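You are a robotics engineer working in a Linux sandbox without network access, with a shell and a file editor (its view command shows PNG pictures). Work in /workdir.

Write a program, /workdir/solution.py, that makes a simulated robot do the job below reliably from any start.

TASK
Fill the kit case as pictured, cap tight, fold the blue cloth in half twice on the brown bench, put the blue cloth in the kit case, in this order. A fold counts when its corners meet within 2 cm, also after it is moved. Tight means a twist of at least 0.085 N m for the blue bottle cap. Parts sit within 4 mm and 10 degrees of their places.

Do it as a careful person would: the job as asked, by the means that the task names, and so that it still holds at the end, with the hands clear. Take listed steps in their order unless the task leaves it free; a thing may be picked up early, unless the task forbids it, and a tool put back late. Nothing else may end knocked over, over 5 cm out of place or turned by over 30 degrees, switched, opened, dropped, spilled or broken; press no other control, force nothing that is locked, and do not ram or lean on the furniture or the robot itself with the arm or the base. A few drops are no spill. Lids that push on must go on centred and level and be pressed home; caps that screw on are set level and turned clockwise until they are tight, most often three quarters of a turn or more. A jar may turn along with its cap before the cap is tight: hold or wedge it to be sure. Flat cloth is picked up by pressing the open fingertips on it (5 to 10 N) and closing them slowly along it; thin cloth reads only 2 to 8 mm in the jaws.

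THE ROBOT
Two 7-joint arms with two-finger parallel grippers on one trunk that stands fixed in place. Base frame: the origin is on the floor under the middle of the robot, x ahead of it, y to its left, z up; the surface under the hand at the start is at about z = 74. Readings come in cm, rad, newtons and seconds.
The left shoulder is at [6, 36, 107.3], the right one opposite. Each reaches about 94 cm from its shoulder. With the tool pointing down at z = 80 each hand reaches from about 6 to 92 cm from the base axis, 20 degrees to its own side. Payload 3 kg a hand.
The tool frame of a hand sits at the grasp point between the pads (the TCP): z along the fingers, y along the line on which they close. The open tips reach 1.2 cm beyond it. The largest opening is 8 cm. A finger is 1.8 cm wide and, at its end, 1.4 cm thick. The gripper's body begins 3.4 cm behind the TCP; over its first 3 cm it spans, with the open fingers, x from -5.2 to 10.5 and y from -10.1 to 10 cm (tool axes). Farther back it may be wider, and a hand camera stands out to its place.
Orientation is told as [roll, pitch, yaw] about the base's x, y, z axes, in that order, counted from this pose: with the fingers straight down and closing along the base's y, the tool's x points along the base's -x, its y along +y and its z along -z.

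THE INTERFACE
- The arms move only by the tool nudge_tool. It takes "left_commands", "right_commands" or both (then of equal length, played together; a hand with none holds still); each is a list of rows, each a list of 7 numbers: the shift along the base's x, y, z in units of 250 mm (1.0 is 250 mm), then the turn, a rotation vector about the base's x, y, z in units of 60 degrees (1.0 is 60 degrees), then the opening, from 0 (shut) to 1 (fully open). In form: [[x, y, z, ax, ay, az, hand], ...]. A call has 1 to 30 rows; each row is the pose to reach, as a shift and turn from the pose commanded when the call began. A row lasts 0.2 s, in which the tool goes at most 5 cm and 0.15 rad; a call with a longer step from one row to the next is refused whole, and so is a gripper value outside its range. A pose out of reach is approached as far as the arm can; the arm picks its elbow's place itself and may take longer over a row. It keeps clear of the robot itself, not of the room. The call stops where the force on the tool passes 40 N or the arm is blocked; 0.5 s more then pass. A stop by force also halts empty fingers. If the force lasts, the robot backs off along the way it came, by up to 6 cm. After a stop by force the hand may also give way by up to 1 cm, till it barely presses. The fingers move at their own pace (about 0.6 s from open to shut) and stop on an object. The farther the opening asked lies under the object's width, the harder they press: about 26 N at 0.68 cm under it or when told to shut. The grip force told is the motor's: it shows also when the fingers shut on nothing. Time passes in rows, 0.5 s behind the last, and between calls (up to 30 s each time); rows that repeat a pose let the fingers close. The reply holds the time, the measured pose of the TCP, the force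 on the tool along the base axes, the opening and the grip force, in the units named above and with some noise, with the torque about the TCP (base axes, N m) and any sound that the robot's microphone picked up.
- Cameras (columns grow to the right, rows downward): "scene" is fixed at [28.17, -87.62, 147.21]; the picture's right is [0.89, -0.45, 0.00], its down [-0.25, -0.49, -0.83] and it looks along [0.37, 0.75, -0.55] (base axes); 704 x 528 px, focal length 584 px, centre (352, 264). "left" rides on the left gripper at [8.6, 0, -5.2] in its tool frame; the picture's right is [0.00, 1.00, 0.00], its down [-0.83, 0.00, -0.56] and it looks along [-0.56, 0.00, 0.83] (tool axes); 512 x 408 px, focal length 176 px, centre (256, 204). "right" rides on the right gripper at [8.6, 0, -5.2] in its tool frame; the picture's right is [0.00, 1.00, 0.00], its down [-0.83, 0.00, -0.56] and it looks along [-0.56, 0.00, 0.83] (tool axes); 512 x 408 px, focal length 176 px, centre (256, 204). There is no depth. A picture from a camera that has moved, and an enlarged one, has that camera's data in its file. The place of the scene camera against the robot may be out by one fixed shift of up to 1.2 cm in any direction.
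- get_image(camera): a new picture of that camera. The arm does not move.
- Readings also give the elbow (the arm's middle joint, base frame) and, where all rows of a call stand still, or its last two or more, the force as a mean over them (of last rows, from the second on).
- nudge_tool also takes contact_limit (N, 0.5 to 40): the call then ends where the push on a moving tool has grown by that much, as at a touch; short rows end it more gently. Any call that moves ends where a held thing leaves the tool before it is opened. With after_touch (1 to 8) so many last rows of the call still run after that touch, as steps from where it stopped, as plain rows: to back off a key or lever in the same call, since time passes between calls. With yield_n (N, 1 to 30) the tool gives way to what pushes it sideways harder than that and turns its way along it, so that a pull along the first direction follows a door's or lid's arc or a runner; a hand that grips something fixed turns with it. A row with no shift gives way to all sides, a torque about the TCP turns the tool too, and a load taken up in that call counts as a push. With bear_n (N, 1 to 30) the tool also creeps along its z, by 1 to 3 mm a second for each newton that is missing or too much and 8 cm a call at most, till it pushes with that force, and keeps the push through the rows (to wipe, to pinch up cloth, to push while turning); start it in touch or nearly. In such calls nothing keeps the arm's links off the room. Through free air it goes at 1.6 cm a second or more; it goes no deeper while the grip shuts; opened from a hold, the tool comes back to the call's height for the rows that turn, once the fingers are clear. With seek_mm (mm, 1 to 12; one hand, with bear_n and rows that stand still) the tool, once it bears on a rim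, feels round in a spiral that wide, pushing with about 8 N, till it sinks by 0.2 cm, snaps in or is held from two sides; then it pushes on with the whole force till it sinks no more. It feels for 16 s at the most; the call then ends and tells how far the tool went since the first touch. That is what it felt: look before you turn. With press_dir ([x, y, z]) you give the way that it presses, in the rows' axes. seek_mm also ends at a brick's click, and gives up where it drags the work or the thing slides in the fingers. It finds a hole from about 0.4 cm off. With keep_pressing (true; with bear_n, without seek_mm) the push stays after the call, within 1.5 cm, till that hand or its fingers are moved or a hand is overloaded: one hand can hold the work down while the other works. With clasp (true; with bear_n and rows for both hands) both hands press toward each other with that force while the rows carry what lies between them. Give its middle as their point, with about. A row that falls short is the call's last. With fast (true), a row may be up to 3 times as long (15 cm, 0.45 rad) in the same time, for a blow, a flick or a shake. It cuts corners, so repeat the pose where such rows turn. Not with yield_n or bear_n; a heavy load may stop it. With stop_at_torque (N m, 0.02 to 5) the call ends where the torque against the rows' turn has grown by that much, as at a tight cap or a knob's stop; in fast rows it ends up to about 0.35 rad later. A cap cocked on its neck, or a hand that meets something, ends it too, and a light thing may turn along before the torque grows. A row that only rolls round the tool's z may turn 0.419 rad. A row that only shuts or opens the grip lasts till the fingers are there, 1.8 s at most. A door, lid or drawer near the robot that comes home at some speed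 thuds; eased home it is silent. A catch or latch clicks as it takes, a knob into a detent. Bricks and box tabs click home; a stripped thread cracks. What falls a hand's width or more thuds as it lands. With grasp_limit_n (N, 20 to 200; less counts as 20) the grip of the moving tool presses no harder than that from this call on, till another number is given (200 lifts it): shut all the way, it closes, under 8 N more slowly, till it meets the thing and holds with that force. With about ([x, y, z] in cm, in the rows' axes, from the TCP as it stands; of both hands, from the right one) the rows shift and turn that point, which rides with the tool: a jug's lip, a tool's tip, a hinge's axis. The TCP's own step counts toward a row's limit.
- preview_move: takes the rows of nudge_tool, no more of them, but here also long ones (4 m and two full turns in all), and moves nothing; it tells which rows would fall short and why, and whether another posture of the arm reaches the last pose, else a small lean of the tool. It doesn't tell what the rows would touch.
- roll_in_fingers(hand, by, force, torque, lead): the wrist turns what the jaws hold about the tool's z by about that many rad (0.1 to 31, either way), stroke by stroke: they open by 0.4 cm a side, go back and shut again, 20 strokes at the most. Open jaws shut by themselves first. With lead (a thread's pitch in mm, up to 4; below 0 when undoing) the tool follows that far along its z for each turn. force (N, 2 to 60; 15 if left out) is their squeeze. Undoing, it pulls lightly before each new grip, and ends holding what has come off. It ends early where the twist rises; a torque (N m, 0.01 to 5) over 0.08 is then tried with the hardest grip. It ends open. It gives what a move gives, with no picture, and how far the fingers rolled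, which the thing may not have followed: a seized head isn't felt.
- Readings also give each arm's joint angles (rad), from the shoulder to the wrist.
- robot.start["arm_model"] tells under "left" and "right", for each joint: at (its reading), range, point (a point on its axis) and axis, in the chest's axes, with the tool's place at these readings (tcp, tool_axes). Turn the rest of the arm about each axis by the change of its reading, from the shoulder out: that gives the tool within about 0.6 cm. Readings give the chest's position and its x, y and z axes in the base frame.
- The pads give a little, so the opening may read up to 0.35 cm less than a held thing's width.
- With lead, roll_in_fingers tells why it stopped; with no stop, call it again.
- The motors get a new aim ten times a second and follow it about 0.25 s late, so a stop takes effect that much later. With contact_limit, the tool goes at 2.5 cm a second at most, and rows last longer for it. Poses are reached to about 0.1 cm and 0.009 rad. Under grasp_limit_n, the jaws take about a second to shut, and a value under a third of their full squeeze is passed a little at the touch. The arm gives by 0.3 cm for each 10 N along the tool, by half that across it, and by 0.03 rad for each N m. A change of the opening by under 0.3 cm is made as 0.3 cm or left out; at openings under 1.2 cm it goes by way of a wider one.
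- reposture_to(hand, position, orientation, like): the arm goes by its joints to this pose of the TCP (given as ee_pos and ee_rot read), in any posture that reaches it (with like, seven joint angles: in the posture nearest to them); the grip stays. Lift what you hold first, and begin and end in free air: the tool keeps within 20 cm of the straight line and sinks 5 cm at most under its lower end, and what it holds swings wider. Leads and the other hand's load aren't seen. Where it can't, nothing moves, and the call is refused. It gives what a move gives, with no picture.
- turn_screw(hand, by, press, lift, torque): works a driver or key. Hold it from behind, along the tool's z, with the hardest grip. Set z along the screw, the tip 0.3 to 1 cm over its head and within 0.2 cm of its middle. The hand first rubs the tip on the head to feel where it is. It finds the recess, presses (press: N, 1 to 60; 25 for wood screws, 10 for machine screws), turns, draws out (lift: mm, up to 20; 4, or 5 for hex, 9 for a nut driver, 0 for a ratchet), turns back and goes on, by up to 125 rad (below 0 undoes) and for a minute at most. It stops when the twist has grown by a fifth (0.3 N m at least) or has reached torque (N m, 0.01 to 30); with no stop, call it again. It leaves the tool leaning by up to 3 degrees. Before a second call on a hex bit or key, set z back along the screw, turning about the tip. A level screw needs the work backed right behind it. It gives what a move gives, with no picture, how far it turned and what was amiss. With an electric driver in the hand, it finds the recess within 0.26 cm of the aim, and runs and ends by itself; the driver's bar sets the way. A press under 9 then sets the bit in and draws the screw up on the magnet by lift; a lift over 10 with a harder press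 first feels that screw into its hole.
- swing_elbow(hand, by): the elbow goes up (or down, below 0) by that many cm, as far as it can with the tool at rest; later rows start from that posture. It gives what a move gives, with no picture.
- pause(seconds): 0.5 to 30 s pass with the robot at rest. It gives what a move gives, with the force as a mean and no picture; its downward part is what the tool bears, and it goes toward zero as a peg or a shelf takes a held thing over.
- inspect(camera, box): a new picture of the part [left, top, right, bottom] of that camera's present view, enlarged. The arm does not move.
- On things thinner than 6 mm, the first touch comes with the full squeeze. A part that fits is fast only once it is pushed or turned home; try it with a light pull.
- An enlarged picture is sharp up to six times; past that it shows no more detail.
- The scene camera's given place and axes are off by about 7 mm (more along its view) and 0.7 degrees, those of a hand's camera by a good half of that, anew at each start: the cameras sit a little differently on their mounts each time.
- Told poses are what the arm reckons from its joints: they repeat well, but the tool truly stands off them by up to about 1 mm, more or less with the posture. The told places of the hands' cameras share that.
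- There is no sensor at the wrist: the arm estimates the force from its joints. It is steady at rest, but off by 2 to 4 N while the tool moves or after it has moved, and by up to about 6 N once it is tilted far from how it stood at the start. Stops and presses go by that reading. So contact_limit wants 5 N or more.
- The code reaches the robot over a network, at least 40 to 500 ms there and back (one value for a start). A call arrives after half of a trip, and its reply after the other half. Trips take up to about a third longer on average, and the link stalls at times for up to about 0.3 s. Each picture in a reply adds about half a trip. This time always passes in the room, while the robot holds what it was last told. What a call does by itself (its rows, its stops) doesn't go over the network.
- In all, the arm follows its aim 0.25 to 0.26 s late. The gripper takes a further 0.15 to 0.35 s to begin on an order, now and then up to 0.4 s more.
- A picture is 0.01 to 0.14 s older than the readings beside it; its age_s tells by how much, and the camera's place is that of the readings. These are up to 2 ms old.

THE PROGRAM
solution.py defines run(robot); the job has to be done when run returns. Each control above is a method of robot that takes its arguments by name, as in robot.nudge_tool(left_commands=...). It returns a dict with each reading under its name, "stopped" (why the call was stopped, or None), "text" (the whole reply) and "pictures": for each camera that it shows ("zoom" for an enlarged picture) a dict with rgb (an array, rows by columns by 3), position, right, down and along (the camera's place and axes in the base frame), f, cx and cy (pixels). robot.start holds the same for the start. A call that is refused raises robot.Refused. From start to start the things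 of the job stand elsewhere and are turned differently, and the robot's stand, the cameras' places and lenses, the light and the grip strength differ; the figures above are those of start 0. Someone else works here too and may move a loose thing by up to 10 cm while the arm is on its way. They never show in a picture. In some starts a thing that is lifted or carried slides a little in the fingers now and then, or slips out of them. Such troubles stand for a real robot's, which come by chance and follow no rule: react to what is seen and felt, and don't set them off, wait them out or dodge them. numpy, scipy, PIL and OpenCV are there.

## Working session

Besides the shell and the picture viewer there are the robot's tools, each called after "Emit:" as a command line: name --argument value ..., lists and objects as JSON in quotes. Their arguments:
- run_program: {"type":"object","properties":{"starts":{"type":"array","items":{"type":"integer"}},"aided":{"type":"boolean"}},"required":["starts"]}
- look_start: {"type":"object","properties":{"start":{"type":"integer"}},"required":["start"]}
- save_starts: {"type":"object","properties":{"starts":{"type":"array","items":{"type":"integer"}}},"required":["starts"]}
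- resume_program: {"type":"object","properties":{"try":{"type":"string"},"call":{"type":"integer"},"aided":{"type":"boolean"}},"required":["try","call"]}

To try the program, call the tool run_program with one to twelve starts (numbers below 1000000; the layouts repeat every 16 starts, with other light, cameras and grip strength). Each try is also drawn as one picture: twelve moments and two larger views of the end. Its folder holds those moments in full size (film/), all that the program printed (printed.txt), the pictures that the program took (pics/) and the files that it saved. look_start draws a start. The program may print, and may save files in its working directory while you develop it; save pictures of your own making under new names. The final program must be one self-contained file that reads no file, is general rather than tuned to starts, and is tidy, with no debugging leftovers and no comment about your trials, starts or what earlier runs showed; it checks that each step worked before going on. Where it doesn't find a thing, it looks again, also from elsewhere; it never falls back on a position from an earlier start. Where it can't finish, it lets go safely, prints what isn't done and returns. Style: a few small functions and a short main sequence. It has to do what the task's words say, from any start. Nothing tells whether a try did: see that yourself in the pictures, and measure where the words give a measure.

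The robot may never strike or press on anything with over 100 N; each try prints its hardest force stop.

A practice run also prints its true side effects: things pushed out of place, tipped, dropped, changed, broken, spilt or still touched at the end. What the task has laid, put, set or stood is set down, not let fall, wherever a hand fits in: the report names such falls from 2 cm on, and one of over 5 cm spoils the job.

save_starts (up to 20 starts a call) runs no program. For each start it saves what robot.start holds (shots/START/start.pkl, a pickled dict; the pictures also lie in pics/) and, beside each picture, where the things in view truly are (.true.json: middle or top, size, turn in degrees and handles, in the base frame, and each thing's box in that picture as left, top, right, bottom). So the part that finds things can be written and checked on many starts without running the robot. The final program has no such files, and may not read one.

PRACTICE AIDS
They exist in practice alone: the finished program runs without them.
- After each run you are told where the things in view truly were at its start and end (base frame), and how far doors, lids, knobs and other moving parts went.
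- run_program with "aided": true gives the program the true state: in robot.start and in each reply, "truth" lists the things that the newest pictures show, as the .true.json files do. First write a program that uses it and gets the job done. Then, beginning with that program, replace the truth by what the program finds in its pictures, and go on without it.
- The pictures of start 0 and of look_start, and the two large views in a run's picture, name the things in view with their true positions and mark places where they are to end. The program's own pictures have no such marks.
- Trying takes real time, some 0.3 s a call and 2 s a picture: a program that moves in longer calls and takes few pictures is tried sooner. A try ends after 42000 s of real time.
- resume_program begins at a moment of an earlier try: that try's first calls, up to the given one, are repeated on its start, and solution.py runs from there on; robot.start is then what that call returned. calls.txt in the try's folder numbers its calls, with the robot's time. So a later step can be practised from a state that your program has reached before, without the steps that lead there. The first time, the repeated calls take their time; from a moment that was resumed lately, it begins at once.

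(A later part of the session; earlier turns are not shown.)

View /workdir/tmp/a.png

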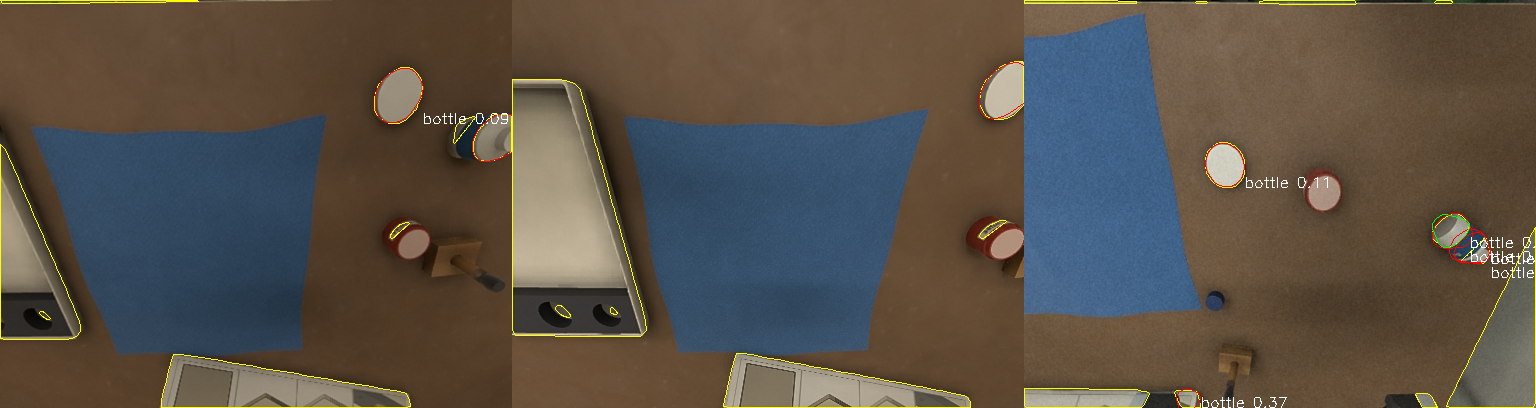

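```bash
cd /workdir; ls; ls src dev; wc -l src/*.py; cat src/a_head.py src/b_see.py
```

```text
dev
pics
runs
shots
solution.py
src
start0
tmp
dev:
col.py
dbg.py
e1.py
e10.py
e11.py
e12.py
e13.py
e14.py
e15.py
e2.py
e3.py
e4.py
e5.py
e6.py
e7.py
e8.py
e9.py
e_head.py
f1.py
f2.py
f3.py
f4.py
f5.py
f6.py
film.py
grid.py
lib0.py
logs.sh
multi.py
pp.py
r1.py
sheet.py
t1.py
t2.py
t3.py
t4.py
t5.py
table.py
vis.py

src:
a_head.py
b_see.py
c_rig.py
d_kit.py
z_main.py
   89 src/a_head.py
  153 src/b_see.py
  120 src/c_rig.py
  389 src/d_kit.py
    9 src/z_main.py
  760 total
"""Fill the care kit case, fold the blue cloth twice and lay it in the case.

Lengths are in cm and angles in degrees, in the base frame, unless a name says otherwise.
"""
from collections import namedtuple

import cv2
import numpy as np
from scipy.optimize import least_squares
from scipy.spatial.distance import cdist
from scipy.spatial.transform import Rotation

X, Y, Z = np.eye(3)
SIDE = {"left": 1, "right": -1}
BENCH, FLOOR, RIM = 74.0, 74.4, 77.0  # heights of the bench top and of the case's floor and rim
TIP = 1.2                             # fingertips beyond the tool point
HOVER = 89.0                          # tool height for close looks and for travel


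class Failed(Exception):
    """A step could not be done."""


class Slipped(Failed):
    """A step went wrong in a way that a new attempt can mend."""


# ---------------------------------------------------------------- geometry

def unit(v):
    return v / np.linalg.norm(v)


def at(p, z):
    return np.array([p[0], p[1], z], float)


def gap(p, q):
    return np.hypot(p[0] - q[0], p[1] - q[1])


def way(angle):
    return np.array([np.cos(np.radians(angle)), np.sin(np.radians(angle)), 0.0])


def bearing(v):
    return np.degrees(np.arctan2(v[1], v[0]))


def spin(axis, angle):
    return Rotation.from_rotvec(np.radians(angle) * axis)


def facing(yaw):
    """Fingers straight down, the camera looking along way(yaw), the jaws closing across it."""
    return spin(Z, yaw) * spin(Y, 180)


def pitch(direction, angle):
    """The turn that tips what is upright toward this direction."""
    return spin(np.cross(Z, direction), angle)


def shoulder(hand):
    return np.array([6.0, 36.0 * SIDE[hand], 0.0])


def lathe(*rings):
    """Points on a round body, given as (height, radius) pairs."""
    return np.array([z * Z + r * way(a) for z, r in rings for a in range(0, 360, 10)])


def block(dx, dy, low, high):
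    return np.array([(x, y, z) for x in (-dx, dx) for y in (-dy, dy) for z in (low, high)])


# grip: height of the tool point over the foot; shape: the piece of the thing that has the colour.
Thing = namedtuple("Thing", "width height grip colour shape")
THINGS = {
    "bottle": Thing(3.4, 7.2, 4.4, "white", lathe((4.65, 1.78), (5.05, 1.75), (7.25, 0.92))),
    "cap": Thing(2.45, 1.6, 1.45, "navy", lathe((0.0, 1.21), (1.55, 1.26))),
    "pot": Thing(3.9, 4.3, 4.05, "red", lathe((0.1, 1.99), (3.7, 2.0), (4.3, 1.8))),
    "lid": Thing(4.0, 1.0, 1.4, "white", lathe((0.15, 2.06), (1.02, 2.07))),
    "brush": Thing(1.25, 9.4, 6.5, "black", lathe((7.25, 0.58), (8.9, 0.73), (9.45, 0.57))),
    "foam": Thing(6.0, 2.8, None, "slate", block(2.95, 10.28, 0.4, 2.8)),
}
# Colours along the axis, as (colour, heights), that tell which way a fallen part points.
TAILS = {"bottle": (("white", (0.4, 0.8)), ("blue", (1.8, 2.5, 3.2, 3.9))),
         "brush": (("orange", (0.6, 1.5, 2.5, 3.5, 4.5, 5.2)),)}


# ---------------------------------------------------------------- seeing

RAYS = np.array([way(a)[:2] for a in range(0, 360, 15)]).T


class View:
    """One picture with its camera; colours are taken relative to the gripper's grey."""

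    def __init__(self, picture, grey, mount):
        self.f, self.centre = picture["f"], np.array([picture["cx"], picture["cy"]])
        self.told = np.array(picture["position"]), np.array([picture[k] for k in ("right", "down", "along")])
        self.remount(mount)
        rgb = (cv2.GaussianBlur(np.float32(picture["rgb"]), (0, 0), 0.9) + 2) / (grey + 2)
        red, green, blue = np.moveaxis(np.log(rgb), 2, 0)
        self.warm, self.purple = red - blue, red + blue - 2 * green
        self.brown = (self.warm > 0.3) & (abs(self.purple) < 0.13)
        self.light = rgb[..., 1] / (np.median(rgb[self.brown, 1]) if self.brown.mean() > 0.05 else 0.55)
        self.masks = self.classify()

    def remount(self, mount):
        """Apply a correction (shift, then turn in degrees) given in the camera's own axes."""
        self.eye = self.told[0] + mount[:3] @ self.told[1]
        self.axes = Rotation.from_rotvec(np.radians(mount[3:])).as_matrix() @ self.told[1]

    def pixel(self, points):
        local = (points - self.eye) @ self.axes.T
        return self.centre + self.f * local[..., :2] / np.maximum(local[..., 2:], 1e-3)

    def point(self, pixels, z):
        ray = (pixels - self.centre) / self.f @ self.axes[:2] + self.axes[2]
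        return self.eye + ray * (z - self.eye[2]) / np.minimum(ray[..., 2:], -1e-3)

    def sample(self, layer, points):
        """The layer's values at these points; nan outside the picture."""
        u, v = np.moveaxis(np.floor(self.pixel(points)).astype(int), -1, 0)
        inside = (u >= 0) & (v >= 0) & (u < layer.shape[1]) & (v < layer.shape[0])
        return np.where(inside, layer[v * inside, u * inside], np.nan)

    def classify(self):
        warm, purple, light = self.warm, self.purple, self.light
        return {"white": (warm > -0.2) & (warm < 0.27) & (light > 0.9) & (purple < 0.07),
                "black": (warm > -0.3) & (warm < 0.22) & (light < 1.15),
                "slate": (warm > -0.25) & (warm + 0.2 * light < 0.21),
                "navy": (warm < -0.05) & (purple > 0.04) & (light < 1.1),
                "blue": (warm < -0.15) & (purple > -0.3),
                "orange": (warm > 0.64) & (purple < 0.15),
                "red": (warm > 0.05) & ((purple > 0.22) | (purple > 0.07) & (light > 1.3))}

    def outlines(self, colour):
        """The convex outline of each patch of this colour, as evenly spaced pixels."""
        size = 3 + 2 * int(0.1 * self.f / (self.eye[2] - BENCH))
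        disc = cv2.getStructuringElement(cv2.MORPH_ELLIPSE, (size, size))
        mask = np.uint8(self.masks[colour])
        mask = cv2.morphologyEx(mask, cv2.MORPH_CLOSE if colour == "red" else cv2.MORPH_OPEN, disc)
        for contour in cv2.findContours(mask, cv2.RETR_LIST, cv2.CHAIN_APPROX_SIMPLE)[0]:
            if cv2.contourArea(contour, oriented=True) < -15:
                hull = cv2.convexHull(contour)[:, 0] + 0.5
                run = np.cumsum(np.linalg.norm(hull - np.roll(hull, 1, 0), axis=1))
                even = np.linspace(0, run[-1], 80, endpoint=False)
                yield np.stack([np.interp(even, run, c, period=run[-1]) for c in hull.T], 1)

    def grain(self, points):
        """The size of a pixel at these points, in cm."""
        return (points.mean(0) - self.eye) @ self.axes[2] / self.f

    def excess(self, outline, points):
        """How far the outline reaches beyond the points' silhouette, in each direction."""
        return ((outline @ RAYS).max(0) - (self.pixel(points) @ RAYS).max(0)) * self.grain(points)

    def misfit(self, outline, points):
        """How far each point of the outline lies outside the points' silhouette."""
        pixels = self.pixel(points)
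        hull = pixels[cv2.convexHull(np.float32(pixels), returnPoints=False)[:, 0]]
        normals = (np.roll(hull, -1, 0) - hull) @ [[0, -1], [1, 0]]
        normals /= np.linalg.norm(normals, axis=1, keepdims=True) + 1e-12
        return (outline @ normals.T - (hull * normals).sum(1)).max(1) * self.grain(points)


# place: the middle of the foot, on the surface; yaw: for a lying part, the way from its foot to its top.
Sighting = namedtuple("Sighting", "error place yaw lying view outline")


def posed(points, place, yaw, lying=False):
    if lying:
        points = spin(Y, 90).apply(points) + points[:, 0].max() * Z
    return spin(Z, yaw).apply(points) + place


def fit(view, name, outline, level=BENCH, heading=None):
    """The pose that best explains the outline: upright, or lying along the heading."""
    shape, lying, yaw = THINGS[name].shape, heading is not None, heading or 0
    middle = posed(shape, level * Z, yaw, lying).mean(0)
    flat = view.point(outline, middle[2])
    start = at((flat.min(0) + flat.max(0)) / 2 - middle, level)
    if abs(view.excess(outline, posed(shape, start, yaw, lying)).mean()) > 0.15 * THINGS[name].width + 0.2:
        return None
    best = least_squares(lambda p: np.r_[view.misfit(outline, posed(shape, at(p, level), yaw + p[2], lying)),
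                                         p[2] * (1 if lying else 0.01)], at(start, 0), loss="soft_l1", f_scale=0.05)
    return Sighting(np.percentile(abs(best.fun), 70), at(best.x, level), yaw + best.x[2], lying, view, outline)


def fit_lying(view, name, outline, level):
    shape, ways = THINGS[name].shape, np.array([way(a) for a in range(0, 360, 2)])
    head = view.point(outline.mean(0), level + shape[:, 0].max())
    votes = np.mean([np.mean([view.sample(view.masks[colour], head + (z - shape[:, 2].mean()) * ways) == 1 for z in heights], 0)
                     for colour, heights in TAILS[name]], 0)
    return fit(view, name, outline, level, bearing(ways[votes > 0.7].sum(0))) if votes.max() > 0.7 else None


def plausible(name, seen):
    """Does the outline fit, has it bench or cloth around it, and is a blue label there only on the bottle?"""
    view, thing = seen.view, THINGS[name]
    distance = np.linalg.norm(seen.place - view.eye)
    if seen.error > 0.06 + 0.004 * distance + 0.04 * thing.shape[:, 1].max() or distance > 65:
        return False
    if name == "foam" or seen.lying:
        return True
    label = view.sample(view.masks["blue"], seen.place + lathe((2, 1.6), (3, 1.6))) == 1
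    spokes = seen.outline - seen.outline.mean(0)
    ring = view.point(seen.outline + spokes * (0.1 + 2.5 / np.linalg.norm(spokes, axis=1, keepdims=True)), BENCH)
    ground = view.sample(view.brown | view.masks["blue"] & (view.light > 0.95), ring) == 1
    return ground.mean() > 0.45 and label.mean() > 0.1 if name == "bottle" else ground.mean() > 0.75


def sightings(view, name, level=BENCH):
    """For each patch that may be the thing, its likeliest pose."""
    for outline in view.outlines(THINGS[name].colour):
        fits = [fit(view, name, outline, level), name in TAILS and fit_lying(view, name, outline, level)]
        fits = [seen for seen in fits if seen and plausible(name, seen)]
        if fits:
            yield min(fits, key=lambda seen: seen.error + 0.04 * seen.lying)


def spot(view, name, near=None, level=BENCH):
    """The best sighting of the thing in this view, or None."""
    return min(sightings(view, name, level), default=None,
               key=lambda seen: seen.error + (0 if near is None else 0.02 * gap(seen.place, near)))


def solve_mount(name, seen):
    """The camera correction that makes several sightings of one thing agree, and what misfit is left."""
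    def residuals(p):
        mount, place, yaw, stretch, blur = p[:6], at(p[6:8], BENCH), p[8], p[9:11], p[11]
        points = posed(THINGS[name].shape * (1 + at(stretch, 0)), place, yaw)
        for s in seen:
            s.view.remount(mount)
        misfits = [s.view.misfit(s.outline, points) + blur * s.view.grain(points) for s in seen]
        return np.r_[np.concatenate(misfits), 0.08 * mount, yaw / 100, 2 * stretch]
    start = np.r_[np.zeros(6), seen[0].place[:2], seen[0].yaw, np.zeros(3)]
    best = least_squares(residuals, start, loss="soft_l1", f_scale=0.03)
    return best.x[:6], np.percentile(abs(best.fun), 85)
```

```bash
cd /workdir; cat src/c_rig.py src/z_main.py dev/dbg.py
```

```text
# ---------------------------------------------------------------- the robot

class Rig:
    """Moves the hands to poses in the base frame and takes pictures with their cameras."""

    def __init__(self, robot):
        self.robot, self.state = robot, robot.start
        self.aim = {hand: (*self.pose(hand), 8.0) for hand in SIDE}
        self.sounds = ""
        self.mount = {hand: np.zeros(6) for hand in SIDE}
        self.grey = {hand: np.median(robot.start["pictures"][hand]["rgb"][-20:-4, 150:360], (0, 1)) for hand in SIDE}

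    def pose(self, hand):
        turn = Rotation.from_euler("xyz", self.state[hand + "_ee_rot"]) * facing(0)
        return np.array(self.state[hand + "_ee_pos"]), turn

    def yaw(self, hand):
        """The hand's yaw, within the turn that its wrist has."""
        return (bearing(self.aim[hand][1].apply(Y)) + 130) % 360 - 220

    def width(self, hand):
        return self.state[hand + "_width"]

    def sync(self, hand):
        """Take the measured pose as the commanded one; true while the hand presses on nothing."""
        self.aim[hand] = (*self.pose(hand), self.aim[hand][2])

    def move(self, paths, step=4.5, turn=0.14, rows=1, hold=0, **options):
        """Lead each hand through its (position, rotation, opening) points; None keeps a value. Tells of a stop."""
        tracks = {hand: [self.aim[hand]] for hand in paths}
        for points in zip(*paths.values()):
            legs = [(t[-1], [a if b is None else b for a, b in zip(t[-1], point)])
                    for t, point in zip(tracks.values(), points)]
            count = int(np.ceil(max(max(rows, np.linalg.norm(b[0] - a[0]) / step, (b[1] * a[1].inv()).magnitude() / turn)
                                    for a, b in legs)))
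            for track, (a, b) in zip(tracks.values(), legs):
                swing = (b[1] * a[1].inv()).as_rotvec()
                track += [(a[0] + k * (b[0] - a[0]), Rotation.from_rotvec(k * swing) * a[1], a[2] + k * (b[2] - a[2]))
                          for k in np.arange(1, count + 1) / count]
        tracks = {hand: track[1:] + track[-1:] * hold for hand, track in tracks.items()}
        for first in range(0, max(map(len, tracks.values())), 30):
            stopped = self.play({hand: track[first:first + 30] for hand, track in tracks.items()}, options)
            if stopped:
                return stopped
        return None

    def play(self, tracks, options):
        commands = {}
        for hand, track in tracks.items():
            origin, turned, _ = self.aim[hand]
            commands[hand + "_commands"] = [
                np.r_[(p - origin) / 25, (r * turned.inv()).as_rotvec() * 3 / np.pi, np.clip(o / 8, 0, 1)].tolist()
                for p, r, o in track]
            self.aim[hand] = track[-1]
        self.state = self.robot.nudge_tool(**commands, **options)
        self.sounds += "".join(line for line in self.state["text"].splitlines() if line.startswith("heard"))
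        if self.state["stopped"] or "out of reach" in self.state["text"]:
            for hand in tracks:
                self.sync(hand)
        return self.state["stopped"]

    def go(self, hand, position=None, rotation=None, opening=None, **options):
        return self.move({hand: [(position, rotation, opening)]}, **options)

    def travel(self, hand, position, yaw, opening=None):
        """Through free air: up first, then across, then down."""
        self.sync(hand)
        start = self.aim[hand][0]
        high = max(start[2], position[2])
        self.move({hand: [(at(start, max(start[2], min(high, HOVER))), None, None),
                          (at((start + position) / 2, high), facing((self.yaw(hand) + yaw) / 2), None),
                          (at(position, max(position[2], min(high, HOVER + 4))), facing(yaw), opening),
                          (position, None, None)]}, step=3.5)

    def settle(self, hand, position, rotation):
        """Take out what the last move left of the way to this pose."""
        for _ in range(3):
            self.sync(hand)
            if np.linalg.norm(self.aim[hand][0] - position) < 0.04 or self.go(hand, position, rotation, step=1):
                break

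    def withdraw(self):
        """Open the fingers a little and lift both hands clear."""
        for hand in SIDE:
            self.sync(hand)
            position = self.aim[hand][0]
            if position[2] < HOVER:
                self.go(hand, opening=min(8, self.width(hand) + 1.5))
                self.go(hand, at(position, HOVER), step=2)

    def park(self, hand):
        rest = at(shoulder(hand) + 25 * X + 19 * SIDE[hand] * Y, 100)
        if gap(rest, self.aim[hand][0]) > 1:
            self.travel(hand, rest, 0, 8)

    def look(self, hand, target=None, half=7.0):
        """An enlarged picture: around the target, or else of all that lies short of the fingers."""
        box = [96, 0, 416, 255]
        if target is not None:
            position, rotation = self.pose(hand)
            ray = rotation.inv().apply(target - position) - (8.6, 0, -5.2)
            u, v, w = 176 * np.array([ray[1], ray @ (-0.83, 0, -0.56), half]) / max(ray @ (-0.56, 0, 0.83), 5)
            w = np.clip(w, 43, 255)
            u, v = np.clip(256 + u, w, 512 - w), np.clip(204 + v, 0.797 * w, 408 - 0.797 * w)
            box = [int(u - w), int(v - 0.797 * w), int(u + w), int(v + 0.797 * w)]
        return View(self.robot.inspect(camera=hand, box=box)["pictures"]["zoom"], self.grey[hand], self.mount[hand])

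    def calibrate(self, hand, name, place, stations):
        """Find how the hand's camera really sits by looking at one thing from stations (yaw, ahead, height)."""
        seen = []
        for yaw, ahead, z in stations:
            self.travel(hand, at(place + ahead * way(yaw), z), yaw, 8)
            seen.append(spot(self.look(hand, None if name == "foam" else place + 2 * Z), name, place))
        seen = [s for s in seen if s and not s.lying]
        mount, misfit = solve_mount(name, seen) if len(seen) > 3 else (None, np.inf)
        if misfit < 0.15:
            self.mount[hand] = mount
        return misfit < 0.15


def run(robot):
    rig = Rig(robot)
    try:
        bench = look_around(rig)
        fill_case(bench)
    except (Failed, robot.Refused) as reason:
        print("Not done:", reason)


import os, builtins, functools
_log = open('log.txt', 'w'); TRUTH = {}; RIG = []
VAR = int(os.getcwd().split('start')[-1].split('_')[0])//16
np.set_printoptions(precision=2, suppress=True, linewidth=200)
def print(*a): builtins.print('%.0f' % RIG[0].state['clock'] if RIG else '', *a, file=_log, flush=True)
def _note(r):
    for t in r.get('truth') or []:
        if 'centre' in t: TRUTH[t['name'].split()[-1]] = t
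class Spy:
    def __init__(s, robot): s.r = robot; s.start = robot.start; s.Refused = robot.Refused; s.n = 0; _note(robot.start)
    def __getattr__(s, name):
        def call(**kw):
            r = getattr(s.r, name)(**kw); _note(r); s.n += 1
            st = r.get('stopped') or ''
            if st and 'as much as was asked' not in st and 'torque grew' not in st: print('STOP #%d' % s.n, st[:130])
            for l in r['text'].split('\n'):
                if l.startswith('heard') or 'out of reach' in l or 'seek_mm' in kw and ('felt' in l or 'sank' in l or 'seek' in l): print('  #%d' % s.n, l[:170])
            return r
        return call
_init = Rig.__init__
def _i(s, robot): _init(s, Spy(robot)); RIG.append(s)
Rig.__init__ = _i
def wrap(owner, name, after=None, before=None):
    f = getattr(owner, name) if owner else globals()[name]
    def g(*a, **k):
        if before: before(*a)
        r = f(*a, **k)
        if after: after(r, *a)
        return r
    setattr(owner, name, g) if owner else globals().__setitem__(name, g)
def terr(n, p): return (p[:2]-TRUTH[n]['centre'][:2]) if n in TRUTH else p[:2]
def tstate(n): return '%s %s tilt %s yaw %s' % (n, TRUTH[n]['centre'], TRUTH[n]['tilt'], TRUTH[n]['yaw']) if n in TRUTH else n
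HELD = {}
def inhand(rig, hand, foot):
    if not TRUTH: return ''
    n = HELD[hand]; p, R = rig.pose(hand); rig.look(hand, p-Z, 6); t = TRUTH[n]
    return '%s tilt %s' % (R.inv().apply(t['centre']-p)+THINGS[n].height/2*Z-foot, t['tilt'])
wrap(Rig, 'calibrate', lambda r, s, h, *a: r or print('CAL FAILED', h))
wrap(Bench, 'search', lambda r, s, n: np.abs(terr(n, r)).max() > 1 and print('search #%d' % s.rig.robot.n, n, terr(n, r)))
wrap(Bench, 'locate', lambda r, s, h, n: (HELD.__setitem__(h, n), print('locate #%d' % s.rig.robot.n, h, n, *(('NONE', tstate(n)) if r is None else (terr(n, r[0].place), r[1], 'LYING %.0f' % r[0].yaw if r[0].lying else '')))))
wrap(None, 'carry', lambda r, b, h, n, foot, *a: h == 'right' and TRUTH and print('  inhand', inhand(b.rig, h, foot)))
LOW = []
wrap(None, 'lower', lambda r, *a: LOW.append(r))
wrap(None, 'seat', lambda r, b, n, foot, place, depth: print('  seat', np.array(LOW), b.rig.pose('right')[0]-place-(foot[2]-depth)*Z), lambda *a: LOW.clear())
wrap(None, 'tight', lambda r, rig: r or print('  tight', r, rig.pose('right')[0]))
wrap(None, 'let_go', lambda r, rig, h, n: TRUTH and (rig.look(h, at(rig.aim[h][0], 78)), TRUTH[n]['tilt'] > 3 and print('  left', tstate(n))))
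```

```bash
cd /workdir; cat src/d_kit.py
```

```text
# ---------------------------------------------------------------- finding the parts

PARTS = ("bottle", "cap", "pot", "lid", "brush")
HOLES = {"bottle": 6.45, "pot": -0.5, "brush": -6.95}  # along the foam strip, from its middle
REACH = 76.0                                           # from the shoulder, with the fingers down
FEELERS = ((0, 0), (0.13, 0), (-0.13, 0), (0, 0.12), (0, -0.12), (0.27, 0), (-0.27, 0), (0.14, 0.13), (-0.14, 0.13),
           (0.14, -0.13), (-0.14, -0.13), (0.42, 0), (-0.42, 0), (0, 0.26), (0, -0.26), (0.58, 0), (-0.58, 0))


def box_gap(points, centre, yaw, back, front, half):
    """Signed distances from a rectangle that stands at centre and is turned by yaw."""
    along, across = (points - centre) @ way(yaw), (points - centre) @ way(yaw + 90)
    out = np.array([np.maximum(-back - along, along - front), abs(across) - half])
    return np.linalg.norm(np.maximum(out, 0), axis=0) + np.minimum(out.max(0), 0)


class Bench:
    """What has been seen on the bench."""

    def __init__(self, rig):
        self.rig = rig
        self.foam = None                 # latest sighting of the case's foam strip
        self.loose = dict.fromkeys(PARTS)  # places of the parts that are not yet in the case
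        self.packed = {}                 # places of those that are
        self.stand = None                # place of the brush's block
        self.blocked = []                # (place, yaw) with which the hand met something
        self.tall = np.empty((0, 3))     # points covered by the leaflet and other big pale things
        self.bare = np.empty((0, 3))     # points with bare bench all around

    def find_case(self):
        for x, y in ((46, -32), (62, -32), (32, -32), (46, -12), (46, -50), (54, -25)):
            self.rig.travel("right", at((x, y), 104), 0, 8)
            self.foam = spot(self.rig.look("right"), "foam")
            if self.foam:
                return
        raise Failed("the kit case is not in sight")

    def measure_case(self):
        """Look at the foam strip from straight above."""
        for _ in range(4):
            before = self.foam
            self.rig.travel("right", at(before.place + 8 * way(before.yaw), 91), before.yaw)
            self.foam = spot(self.rig.look("right"), "foam", before.place)
            if not self.foam:
                self.find_case()
            elif gap(self.foam.place, before.place) < 1:
                return
        raise Failed("the holes in the case cannot be made out")

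    def hole(self, name):
        return self.foam.place + HOLES[name] * way(self.foam.yaw + 90) + THINGS["foam"].height * Z

    def survey(self, hand, x, y):
        """Look down from a point given relative to the foam strip, and note what is there."""
        self.rig.travel(hand, at(self.foam.place + (x, y, 0), 104), 0, 8)
        view, found = self.rig.look(hand), {}
        for name in self.loose:
            taken = [*found.values(), *self.packed.values()]
            fresh = [s for s in sightings(view, name) if all(gap(s.place, p) > 2.5 for p in taken)]
            if fresh:
                found[name] = min(fresh, key=lambda s: s.error).place
        self.loose.update(found)
        if hand == "left":
            grid = np.stack(np.meshgrid(np.arange(15, 100.0), np.arange(-10, 70.0), BENCH, indexing="ij"), -1)[:, :, 0]
            pale = np.uint8(view.sample(abs(view.warm) < 0.25, grid) == 1)
            brown = np.uint8(view.sample(view.brown, grid) == 1)
            self.tall = np.r_[self.tall, grid[cv2.morphologyEx(pale, cv2.MORPH_OPEN, np.ones((9, 9))) > 0]]
            self.bare = np.r_[self.bare, grid[cv2.erode(brown, np.ones((7, 7)), borderValue=0) > 0]]
        return found

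    def search(self, name):
        for hand, x, y in (("left", -12, 58), ("left", 6, 58), ("left", -19, 42), ("left", -5, 36), ("left", -3, 72),
                           ("left", 14, 48), ("right", -14, 28), ("right", -12, 0), ("right", 2, 14), ("right", 2, -12)):
            self.rig.park("left" if hand == "right" else "right")
            if name in self.survey(hand, x, y):
                return self.loose[name]
        raise Failed(f"the {name} is not in sight")

    def obstacles(self, name):
        """(points, radius, height) of everything but the named part."""
        things = [(p, THINGS[k].width / 2, THINGS[k].height + 0.5) for k, p in {**self.loose, **self.packed}.items()
                  if k != name and p is not None]
        case = posed(np.array([(x, y, 0.0) for x in np.linspace(-22, 1.5, 9) for y in np.linspace(-9, 9, 7)]),
                     self.foam.place, self.foam.yaw)
        return things + [(self.stand, 3.2, 2.5), (case, 2.3, RIM - BENCH), (self.tall, 0, 30)]

    def room(self, name, place, yaw):
        """The least gap between a hand that holds the part here and the things around."""
        thing, gaps = THINGS[name], [2.5]
        for points, radius, height in self.obstacles(name):
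            boxes = [(1.2, 1.2, thing.width / 2 + 3.4)] * (height > thing.grip - 1.5)
            boxes += [(3.5, 3.5, 10.1), (10.5, 0, 3)] * (height > thing.grip + 3)
            gaps += [np.min(box_gap(points, place, yaw, *box), initial=9) - radius for box in boxes]
        return min(gaps)

    def best_yaw(self, hand, name, place, choices=range(-120, 106, 15)):
        liked = 0 if hand == "left" else 60
        return max(choices, key=lambda yaw: self.room(name, place, yaw) - abs(yaw - liked) / 200
                   - 3 * sum(gap(p, place) < 2 and abs(y - yaw) < 20 for p, y in self.blocked))

    def free_place(self, name, hands, margin, reach=REACH):
        """A bare spot that these hands reach, if possible with this margin to things and to the bench's edge."""
        spots = np.unique(self.bare, axis=0)
        if not len(spots):
            raise Failed(f"there is no room to set the {name} down")
        free = [cdist(spots, np.atleast_2d(points)).min(1, initial=99) - radius for points, radius, _ in self.obstacles(name)]
        merit = np.min(free, 0).clip(max=margin) + 0.2 * (spots[:, 0] - spots[:, 0].min()).clip(max=9)
        for hand in hands:
            away = np.linalg.norm((spots - shoulder(hand))[:, :2], axis=1)
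            merit -= 5 * (away - reach + 1).clip(0) + (REACH + 29 - reach - away).clip(0) + away / 100
        return spots[merit.argmax()]

    def clear_height(self, name, place):
        """How high the carried part's foot has to be here, for the part and the hand to pass."""
        thing, heights = THINGS[name], [1.0]
        for points, radius, height in self.obstacles(name)[:-1]:
            away = cdist([place[:2]], np.atleast_2d(points)[:, :2]).min() - radius
            if away < 13:
                heights.append(height + 1 - (0 if away < thing.width / 2 + 4 else thing.grip + 3.2))
        return BENCH + max(heights)

    def locate(self, hand, name):
        """Hover over the part and measure it; gives the sighting and the yaw to take it with, or None."""
        place, level, yaw = self.loose[name], BENCH, self.best_yaw(hand, name, self.loose[name])
        middle, swings = place + 0.6 * THINGS[name].height * Z, [0, -70, 70]
        for _ in range(6):
            if name == "brush" and gap(place, self.stand) < 2:
                level = BENCH + 0.5
            self.rig.travel(hand, at(middle + 3 * way(yaw), HOVER), np.clip(yaw + swings[0], -150, 105), 8)
            view = self.rig.look(hand, middle, 12 if swings[0] else 8)
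            seen = spot(view, name, place, level)
            if not seen:
                swings.pop(0)
                if swings:
                    continue
                break
            self.loose[name], moved, place = seen.place, gap(seen.place, place), seen.place
            middle = place + 0.6 * THINGS[name].height * (way(seen.yaw) if seen.lying else Z)
            yaw = (seen.yaw + 90) % 180 - 90 if seen.lying else self.best_yaw(hand, name, place)
            if moved < 1.5:
                on_cloth = np.mean(view.sample(view.masks["blue"], place + lathe((0, 3))) == 1) > 0.4
                return seen._replace(place=place + 0.15 * on_cloth * Z), yaw
        self.loose[name] = None
        return None


# ---------------------------------------------------------------- handling the parts

def holds(rig, hand, name):
    return abs(rig.width(hand) - THINGS[name].width) < 0.45


def keep(rig, hand, name):
    if not holds(rig, hand, name) or "left the tool" in (rig.state["stopped"] or ""):
        raise Slipped(f"the {name} is not in the fingers")


def lower(rig, hand, z):
    """Go straight down to z or till something is touched; gives the height reached."""
    rig.go(hand, at(rig.aim[hand][0], z), step=0.25, contact_limit=6)
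    return rig.pose(hand)[0][2]


def grasp(bench, hand, name, seen, yaw):
    """Shut the fingers on the part; gives its foot relative to the tool, in tool axes."""
    rig, thing = bench.rig, THINGS[name]
    goal = seen.place + (thing.grip * way(seen.yaw) + max(thing.width / 2, 1.35) * Z if seen.lying else thing.grip * Z)
    rig.travel(hand, at(goal, HOVER - 2), yaw, thing.width + 2)
    if rig.go(hand, goal + 0.2 * Z, contact_limit=8):
        bench.blocked.append((seen.place, yaw))
        raise Slipped(f"the hand cannot get at the {name}")
    rig.settle(hand, goal, facing(yaw))
    rig.go(hand, opening=0)
    keep(rig, hand, name)
    position, rotation = rig.pose(hand)
    return rotation.inv().apply(seen.place - position) * (1, 0, 1)


def carry(bench, hand, name, foot, place, yaw):
    """Carry the held part, no higher than the things on the way ask for, till its foot is just over the place."""
    rig, goal = bench.rig, place - facing(yaw).apply(foot) + 0.6 * Z
    start, count = rig.aim[hand][0], 2 + int(gap(goal, rig.aim[hand][0]) / 2 + abs(yaw - rig.yaw(hand)) / 60)
    points, yaws = np.linspace(start, goal, count), np.linspace(rig.yaw(hand), yaw, count)
    heights = np.array([bench.clear_height(name, p) + foot[2] for p in points])
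    heights[-1] = max(heights[-1], goal[2] + 0.5)
    points[:, 2] = [(heights - 1.5 * abs(np.arange(count) - k)).max() for k in range(count)]
    rig.move({hand: [(start + 0.4 * Z, None, 0)] + [(p, facing(y), 0) for p, y in zip(points, yaws)]}, step=2.6)
    keep(rig, hand, name)
    if not rig.go(hand, goal, contact_limit=8):
        rig.settle(hand, goal, facing(yaw))
    keep(rig, hand, name)


def let_go(rig, hand, name):
    """Open gently, back out along the fingers and rise."""
    width = THINGS[name].width
    rig.move({hand: [(None, None, width + more) for more in (-0.2, 0.3, 0.8, 1.5, 2)]})
    rig.sync(hand)
    clear = rig.aim[hand][0] - 5 * rig.aim[hand][1].apply(Z)
    rig.move({hand: [(clear, None, None), (at(clear, HOVER), None, None)]}, step=2)


def pass_over(bench, name, seen, yaw):
    """The left hand stands the part where the right hand reaches it."""
    rig, place = bench.rig, bench.free_place(name, SIDE, 8)
    foot = grasp(bench, "left", name, seen, yaw)
    carry(bench, "left", name, foot, place, bench.best_yaw("left", name, place))
    lower(rig, "left", BENCH + foot[2] - 0.5)
    keep(rig, "left", name)
    let_go(rig, "left", name)
    bench.loose[name] = place


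def stand_up(bench, hand, name, seen, yaw):
    """Lay a fallen part in a clear spot, grip it aslant and swing it upright."""
    rig, thing = bench.rig, THINGS[name]
    place = bench.free_place(name, [hand], 14, reach=64)
    heading = bearing(place - shoulder(hand)) - 90
    backward = way(yaw) @ way(seen.yaw) < 0
    below = grasp(bench, hand, name, seen, yaw) * Z
    carry(bench, hand, name, below, place, heading + 180 * backward)
    lower(rig, hand, BENCH + below[2] - 0.1)
    rig.go(hand, opening=thing.width + 0.8, rows=3)
    along, grip = way(heading), place + max(thing.width / 2, 1.6) * Z
    if backward:
        rig.travel(hand, grip + 5 * Z, heading + 180, thing.width + 3)
        rig.travel(hand, grip + 5 * Z, heading)
    slant, upright = pitch(along, 45) * facing(heading), pitch(along, -45) * facing(heading)
    rig.move({hand: [(grip + 0.2 * Z, None, None), (grip + 0.2 * Z, slant, None)]}, step=1)
    rig.settle(hand, grip, slant)
    rig.go(hand, opening=0)
    rig.move({hand: [(grip + 1.5 * Z, slant, 0), (grip + thing.grip * Z, facing(heading), 0),
                     (grip + thing.grip * Z, upright, 0)]}, step=1.5)
    keep(rig, hand, name)
    lower(rig, hand, BENCH + thing.grip - 1.5)
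    let_go(rig, hand, name)
    bench.loose[name] = place


def fetch(bench, name):
    """Get the part upright into the right hand; gives its foot in tool axes."""
    fallen = False
    for _ in range(8):
        place = bench.search(name) if bench.loose[name] is None else bench.loose[name]
        use_left = gap(place, shoulder("right")) > REACH or fallen and gap(place, shoulder("left")) < REACH - 6
        hand, other = ("left", "right") if use_left else ("right", "left")
        bench.rig.park(other)
        seen, yaw = bench.locate(hand, name) or (None, None)
        if seen is None:
            continue
        if seen.lying and (use_left or fallen):
            stand_up(bench, hand, name, seen, yaw)
        elif use_left:
            pass_over(bench, name, seen, yaw)
        elif not seen.lying and gap(seen.place, shoulder(hand)) < REACH + 1:
            return grasp(bench, hand, name, seen, yaw)
        fallen = seen.lying and not (use_left or fallen)
    raise Failed(f"the {name} could not be picked up")


def unload(rig):
    """Draw back from a press till the hand barely touches."""
    rig.go("right", rig.aim["right"][0] + 0.033 * max(rig.state["right_contact_force"][2], 0) * Z)
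    rig.sync("right")


def seat(bench, name, foot, place, depth):
    """Set the held part into or onto what is at place, feeling around till it sinks by about depth."""
    rig, yaw, touches = bench.rig, bench.foam.yaw + 90, []
    carry(bench, "right", name, foot, place, yaw)
    middle = place - facing(yaw).apply(foot)
    for along, across in FEELERS:
        point = middle + along * way(yaw) + across * way(yaw + 90)
        if touches:
            rig.go("right", rig.aim["right"][0] + 0.5 * Z)
            rig.settle("right", at(point, max(touches)[0] + 0.3), facing(yaw))
        touches.append((lower(rig, "right", middle[2] - depth - 0.5), *point[:2]))
        keep(rig, "right", name)
        if min(touches)[0] < max(middle[2], max(touches)[0]) - 0.6 * depth:
            break
    else:
        set_aside(bench, name, foot)
    if min(touches) != touches[-1]:
        rig.go("right", rig.aim["right"][0] + 0.5 * Z)
        rig.settle("right", at(min(touches)[1:], max(touches)[0] + 0.3), facing(yaw))
        lower(rig, "right", min(touches)[0] - 0.4)


def set_aside(bench, name, foot):
    """Stand a part that will not go home on the bench, to be taken afresh."""
    place = bench.free_place(name, SIDE, 8)
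    carry(bench, "right", name, foot, place + Z, bench.best_yaw("right", name, place))
    lower(bench.rig, "right", BENCH + foot[2] - 0.5)
    let_go(bench.rig, "right", name)
    raise Slipped(f"the {name} does not go home")


def insert(bench, name, foot):
    """Stand the bottle, the pot or the brush in its hole."""
    rig, hole = bench.rig, bench.hole(name)
    seat(bench, name, foot, hole, hole[2] - FLOOR)
    position, rotation = rig.pose("right")
    let_go(rig, "right", name)
    bench.measure_case()
    if gap(hole, bench.hole(name)) > 1.5:
        raise Slipped(f"the {name} is not in its hole")
    bench.packed[name] = at((position + rotation.apply(foot) + bench.hole(name)) / 2, FLOOR)


def tight(rig):
    """Does the pressed cap resist a short turn with well over the twist asked for?"""
    stopped = rig.go("right", None, spin(Z, -6) * rig.aim["right"][1], rows=3, bear_n=22, stop_at_torque=0.13)
    return "torque" in (stopped or "")


def screw_on(bench, name, foot):
    """Turn the cap home in strokes, pressing down so that the bottle does not turn along."""
    rig = bench.rig
    seat(bench, name, foot, bench.packed["bottle"] + THINGS["bottle"].height * Z, 0.9)
    start = at(rig.pose("right")[0], FLOOR + THINGS["bottle"].height + 0.4)
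    for stroke in range(7):
        if stroke:
            rig.move({"right": [(None, facing(yaw), 4) for yaw in (-15, 90)]}, turn=0.145)
            rig.settle("right", start - min(0.15 * stroke, 0.4) * Z, facing(90))
            rig.go("right", opening=0)
        rig.move({"right": [(None, facing(yaw), 0) for yaw in (90, 90, 90, 90, -15, -120)]}, turn=0.145, bear_n=20)
        keep(rig, "right", name)
        done = stroke >= 2 and tight(rig) and tight(rig)
        unload(rig)
        if done:
            return let_go(rig, "right", name)
        rig.go("right", opening=4)
    raise Failed("the cap is not tight")


def press_on(bench, name, foot):
    """Press the lid onto the pot till it clicks."""
    rig = bench.rig
    rig.sounds = ""
    seat(bench, name, foot, bench.packed["pot"] + THINGS["pot"].height * Z, 0.55)
    for force in (28, 34, None):
        if "snap" in rig.sounds or "click" in rig.sounds:
            return let_go(rig, "right", name)
        if force:
            rig.go("right", rows=12, bear_n=min(force, 30))
            unload(rig)
    set_aside(bench, name, foot)


def pack(bench, name, finish):
    """Fetch a part and put it home; after a slip, find it again and start over."""
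    for _ in range(6):
        try:
            finish(bench, name, fetch(bench, name))
            del bench.loose[name]
            return
        except Slipped as trouble:
            print(f"Trying again: {trouble}.")
            bench.rig.withdraw()
            bench.loose[name] = None
    raise Failed(f"the {name} is not in its place")


def look_around(rig):
    """Find the case and the parts, and true up both hand cameras on them."""
    bench = Bench(rig)
    rig.park("left")
    for _ in range(3):
        bench.find_case()
        if rig.calibrate("right", "foam", bench.foam.place, ((-90, 4, 100), (-90, 0, 89), (0, 8, 90), (90, 0, 89), (90, 4, 100))):
            break
    bench.measure_case()
    rig.park("right")
    for _ in range(3):
        bench.survey("left", 6, 58)
        if rig.calibrate("left", "pot", bench.search("pot"), ((-45, -3, 97), (-90, 1, 91), (0, -6, 91), (90, 1, 91), (0, 6, 91))):
            break
    bench.stand = bench.search("brush")
    for name in PARTS:
        if bench.loose[name] is None:
            bench.search(name)
    return bench


def fill_case(bench):
    for name, finish in zip(PARTS, (insert, screw_on, insert, press_on, insert)):
        pack(bench, name, finish)
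```

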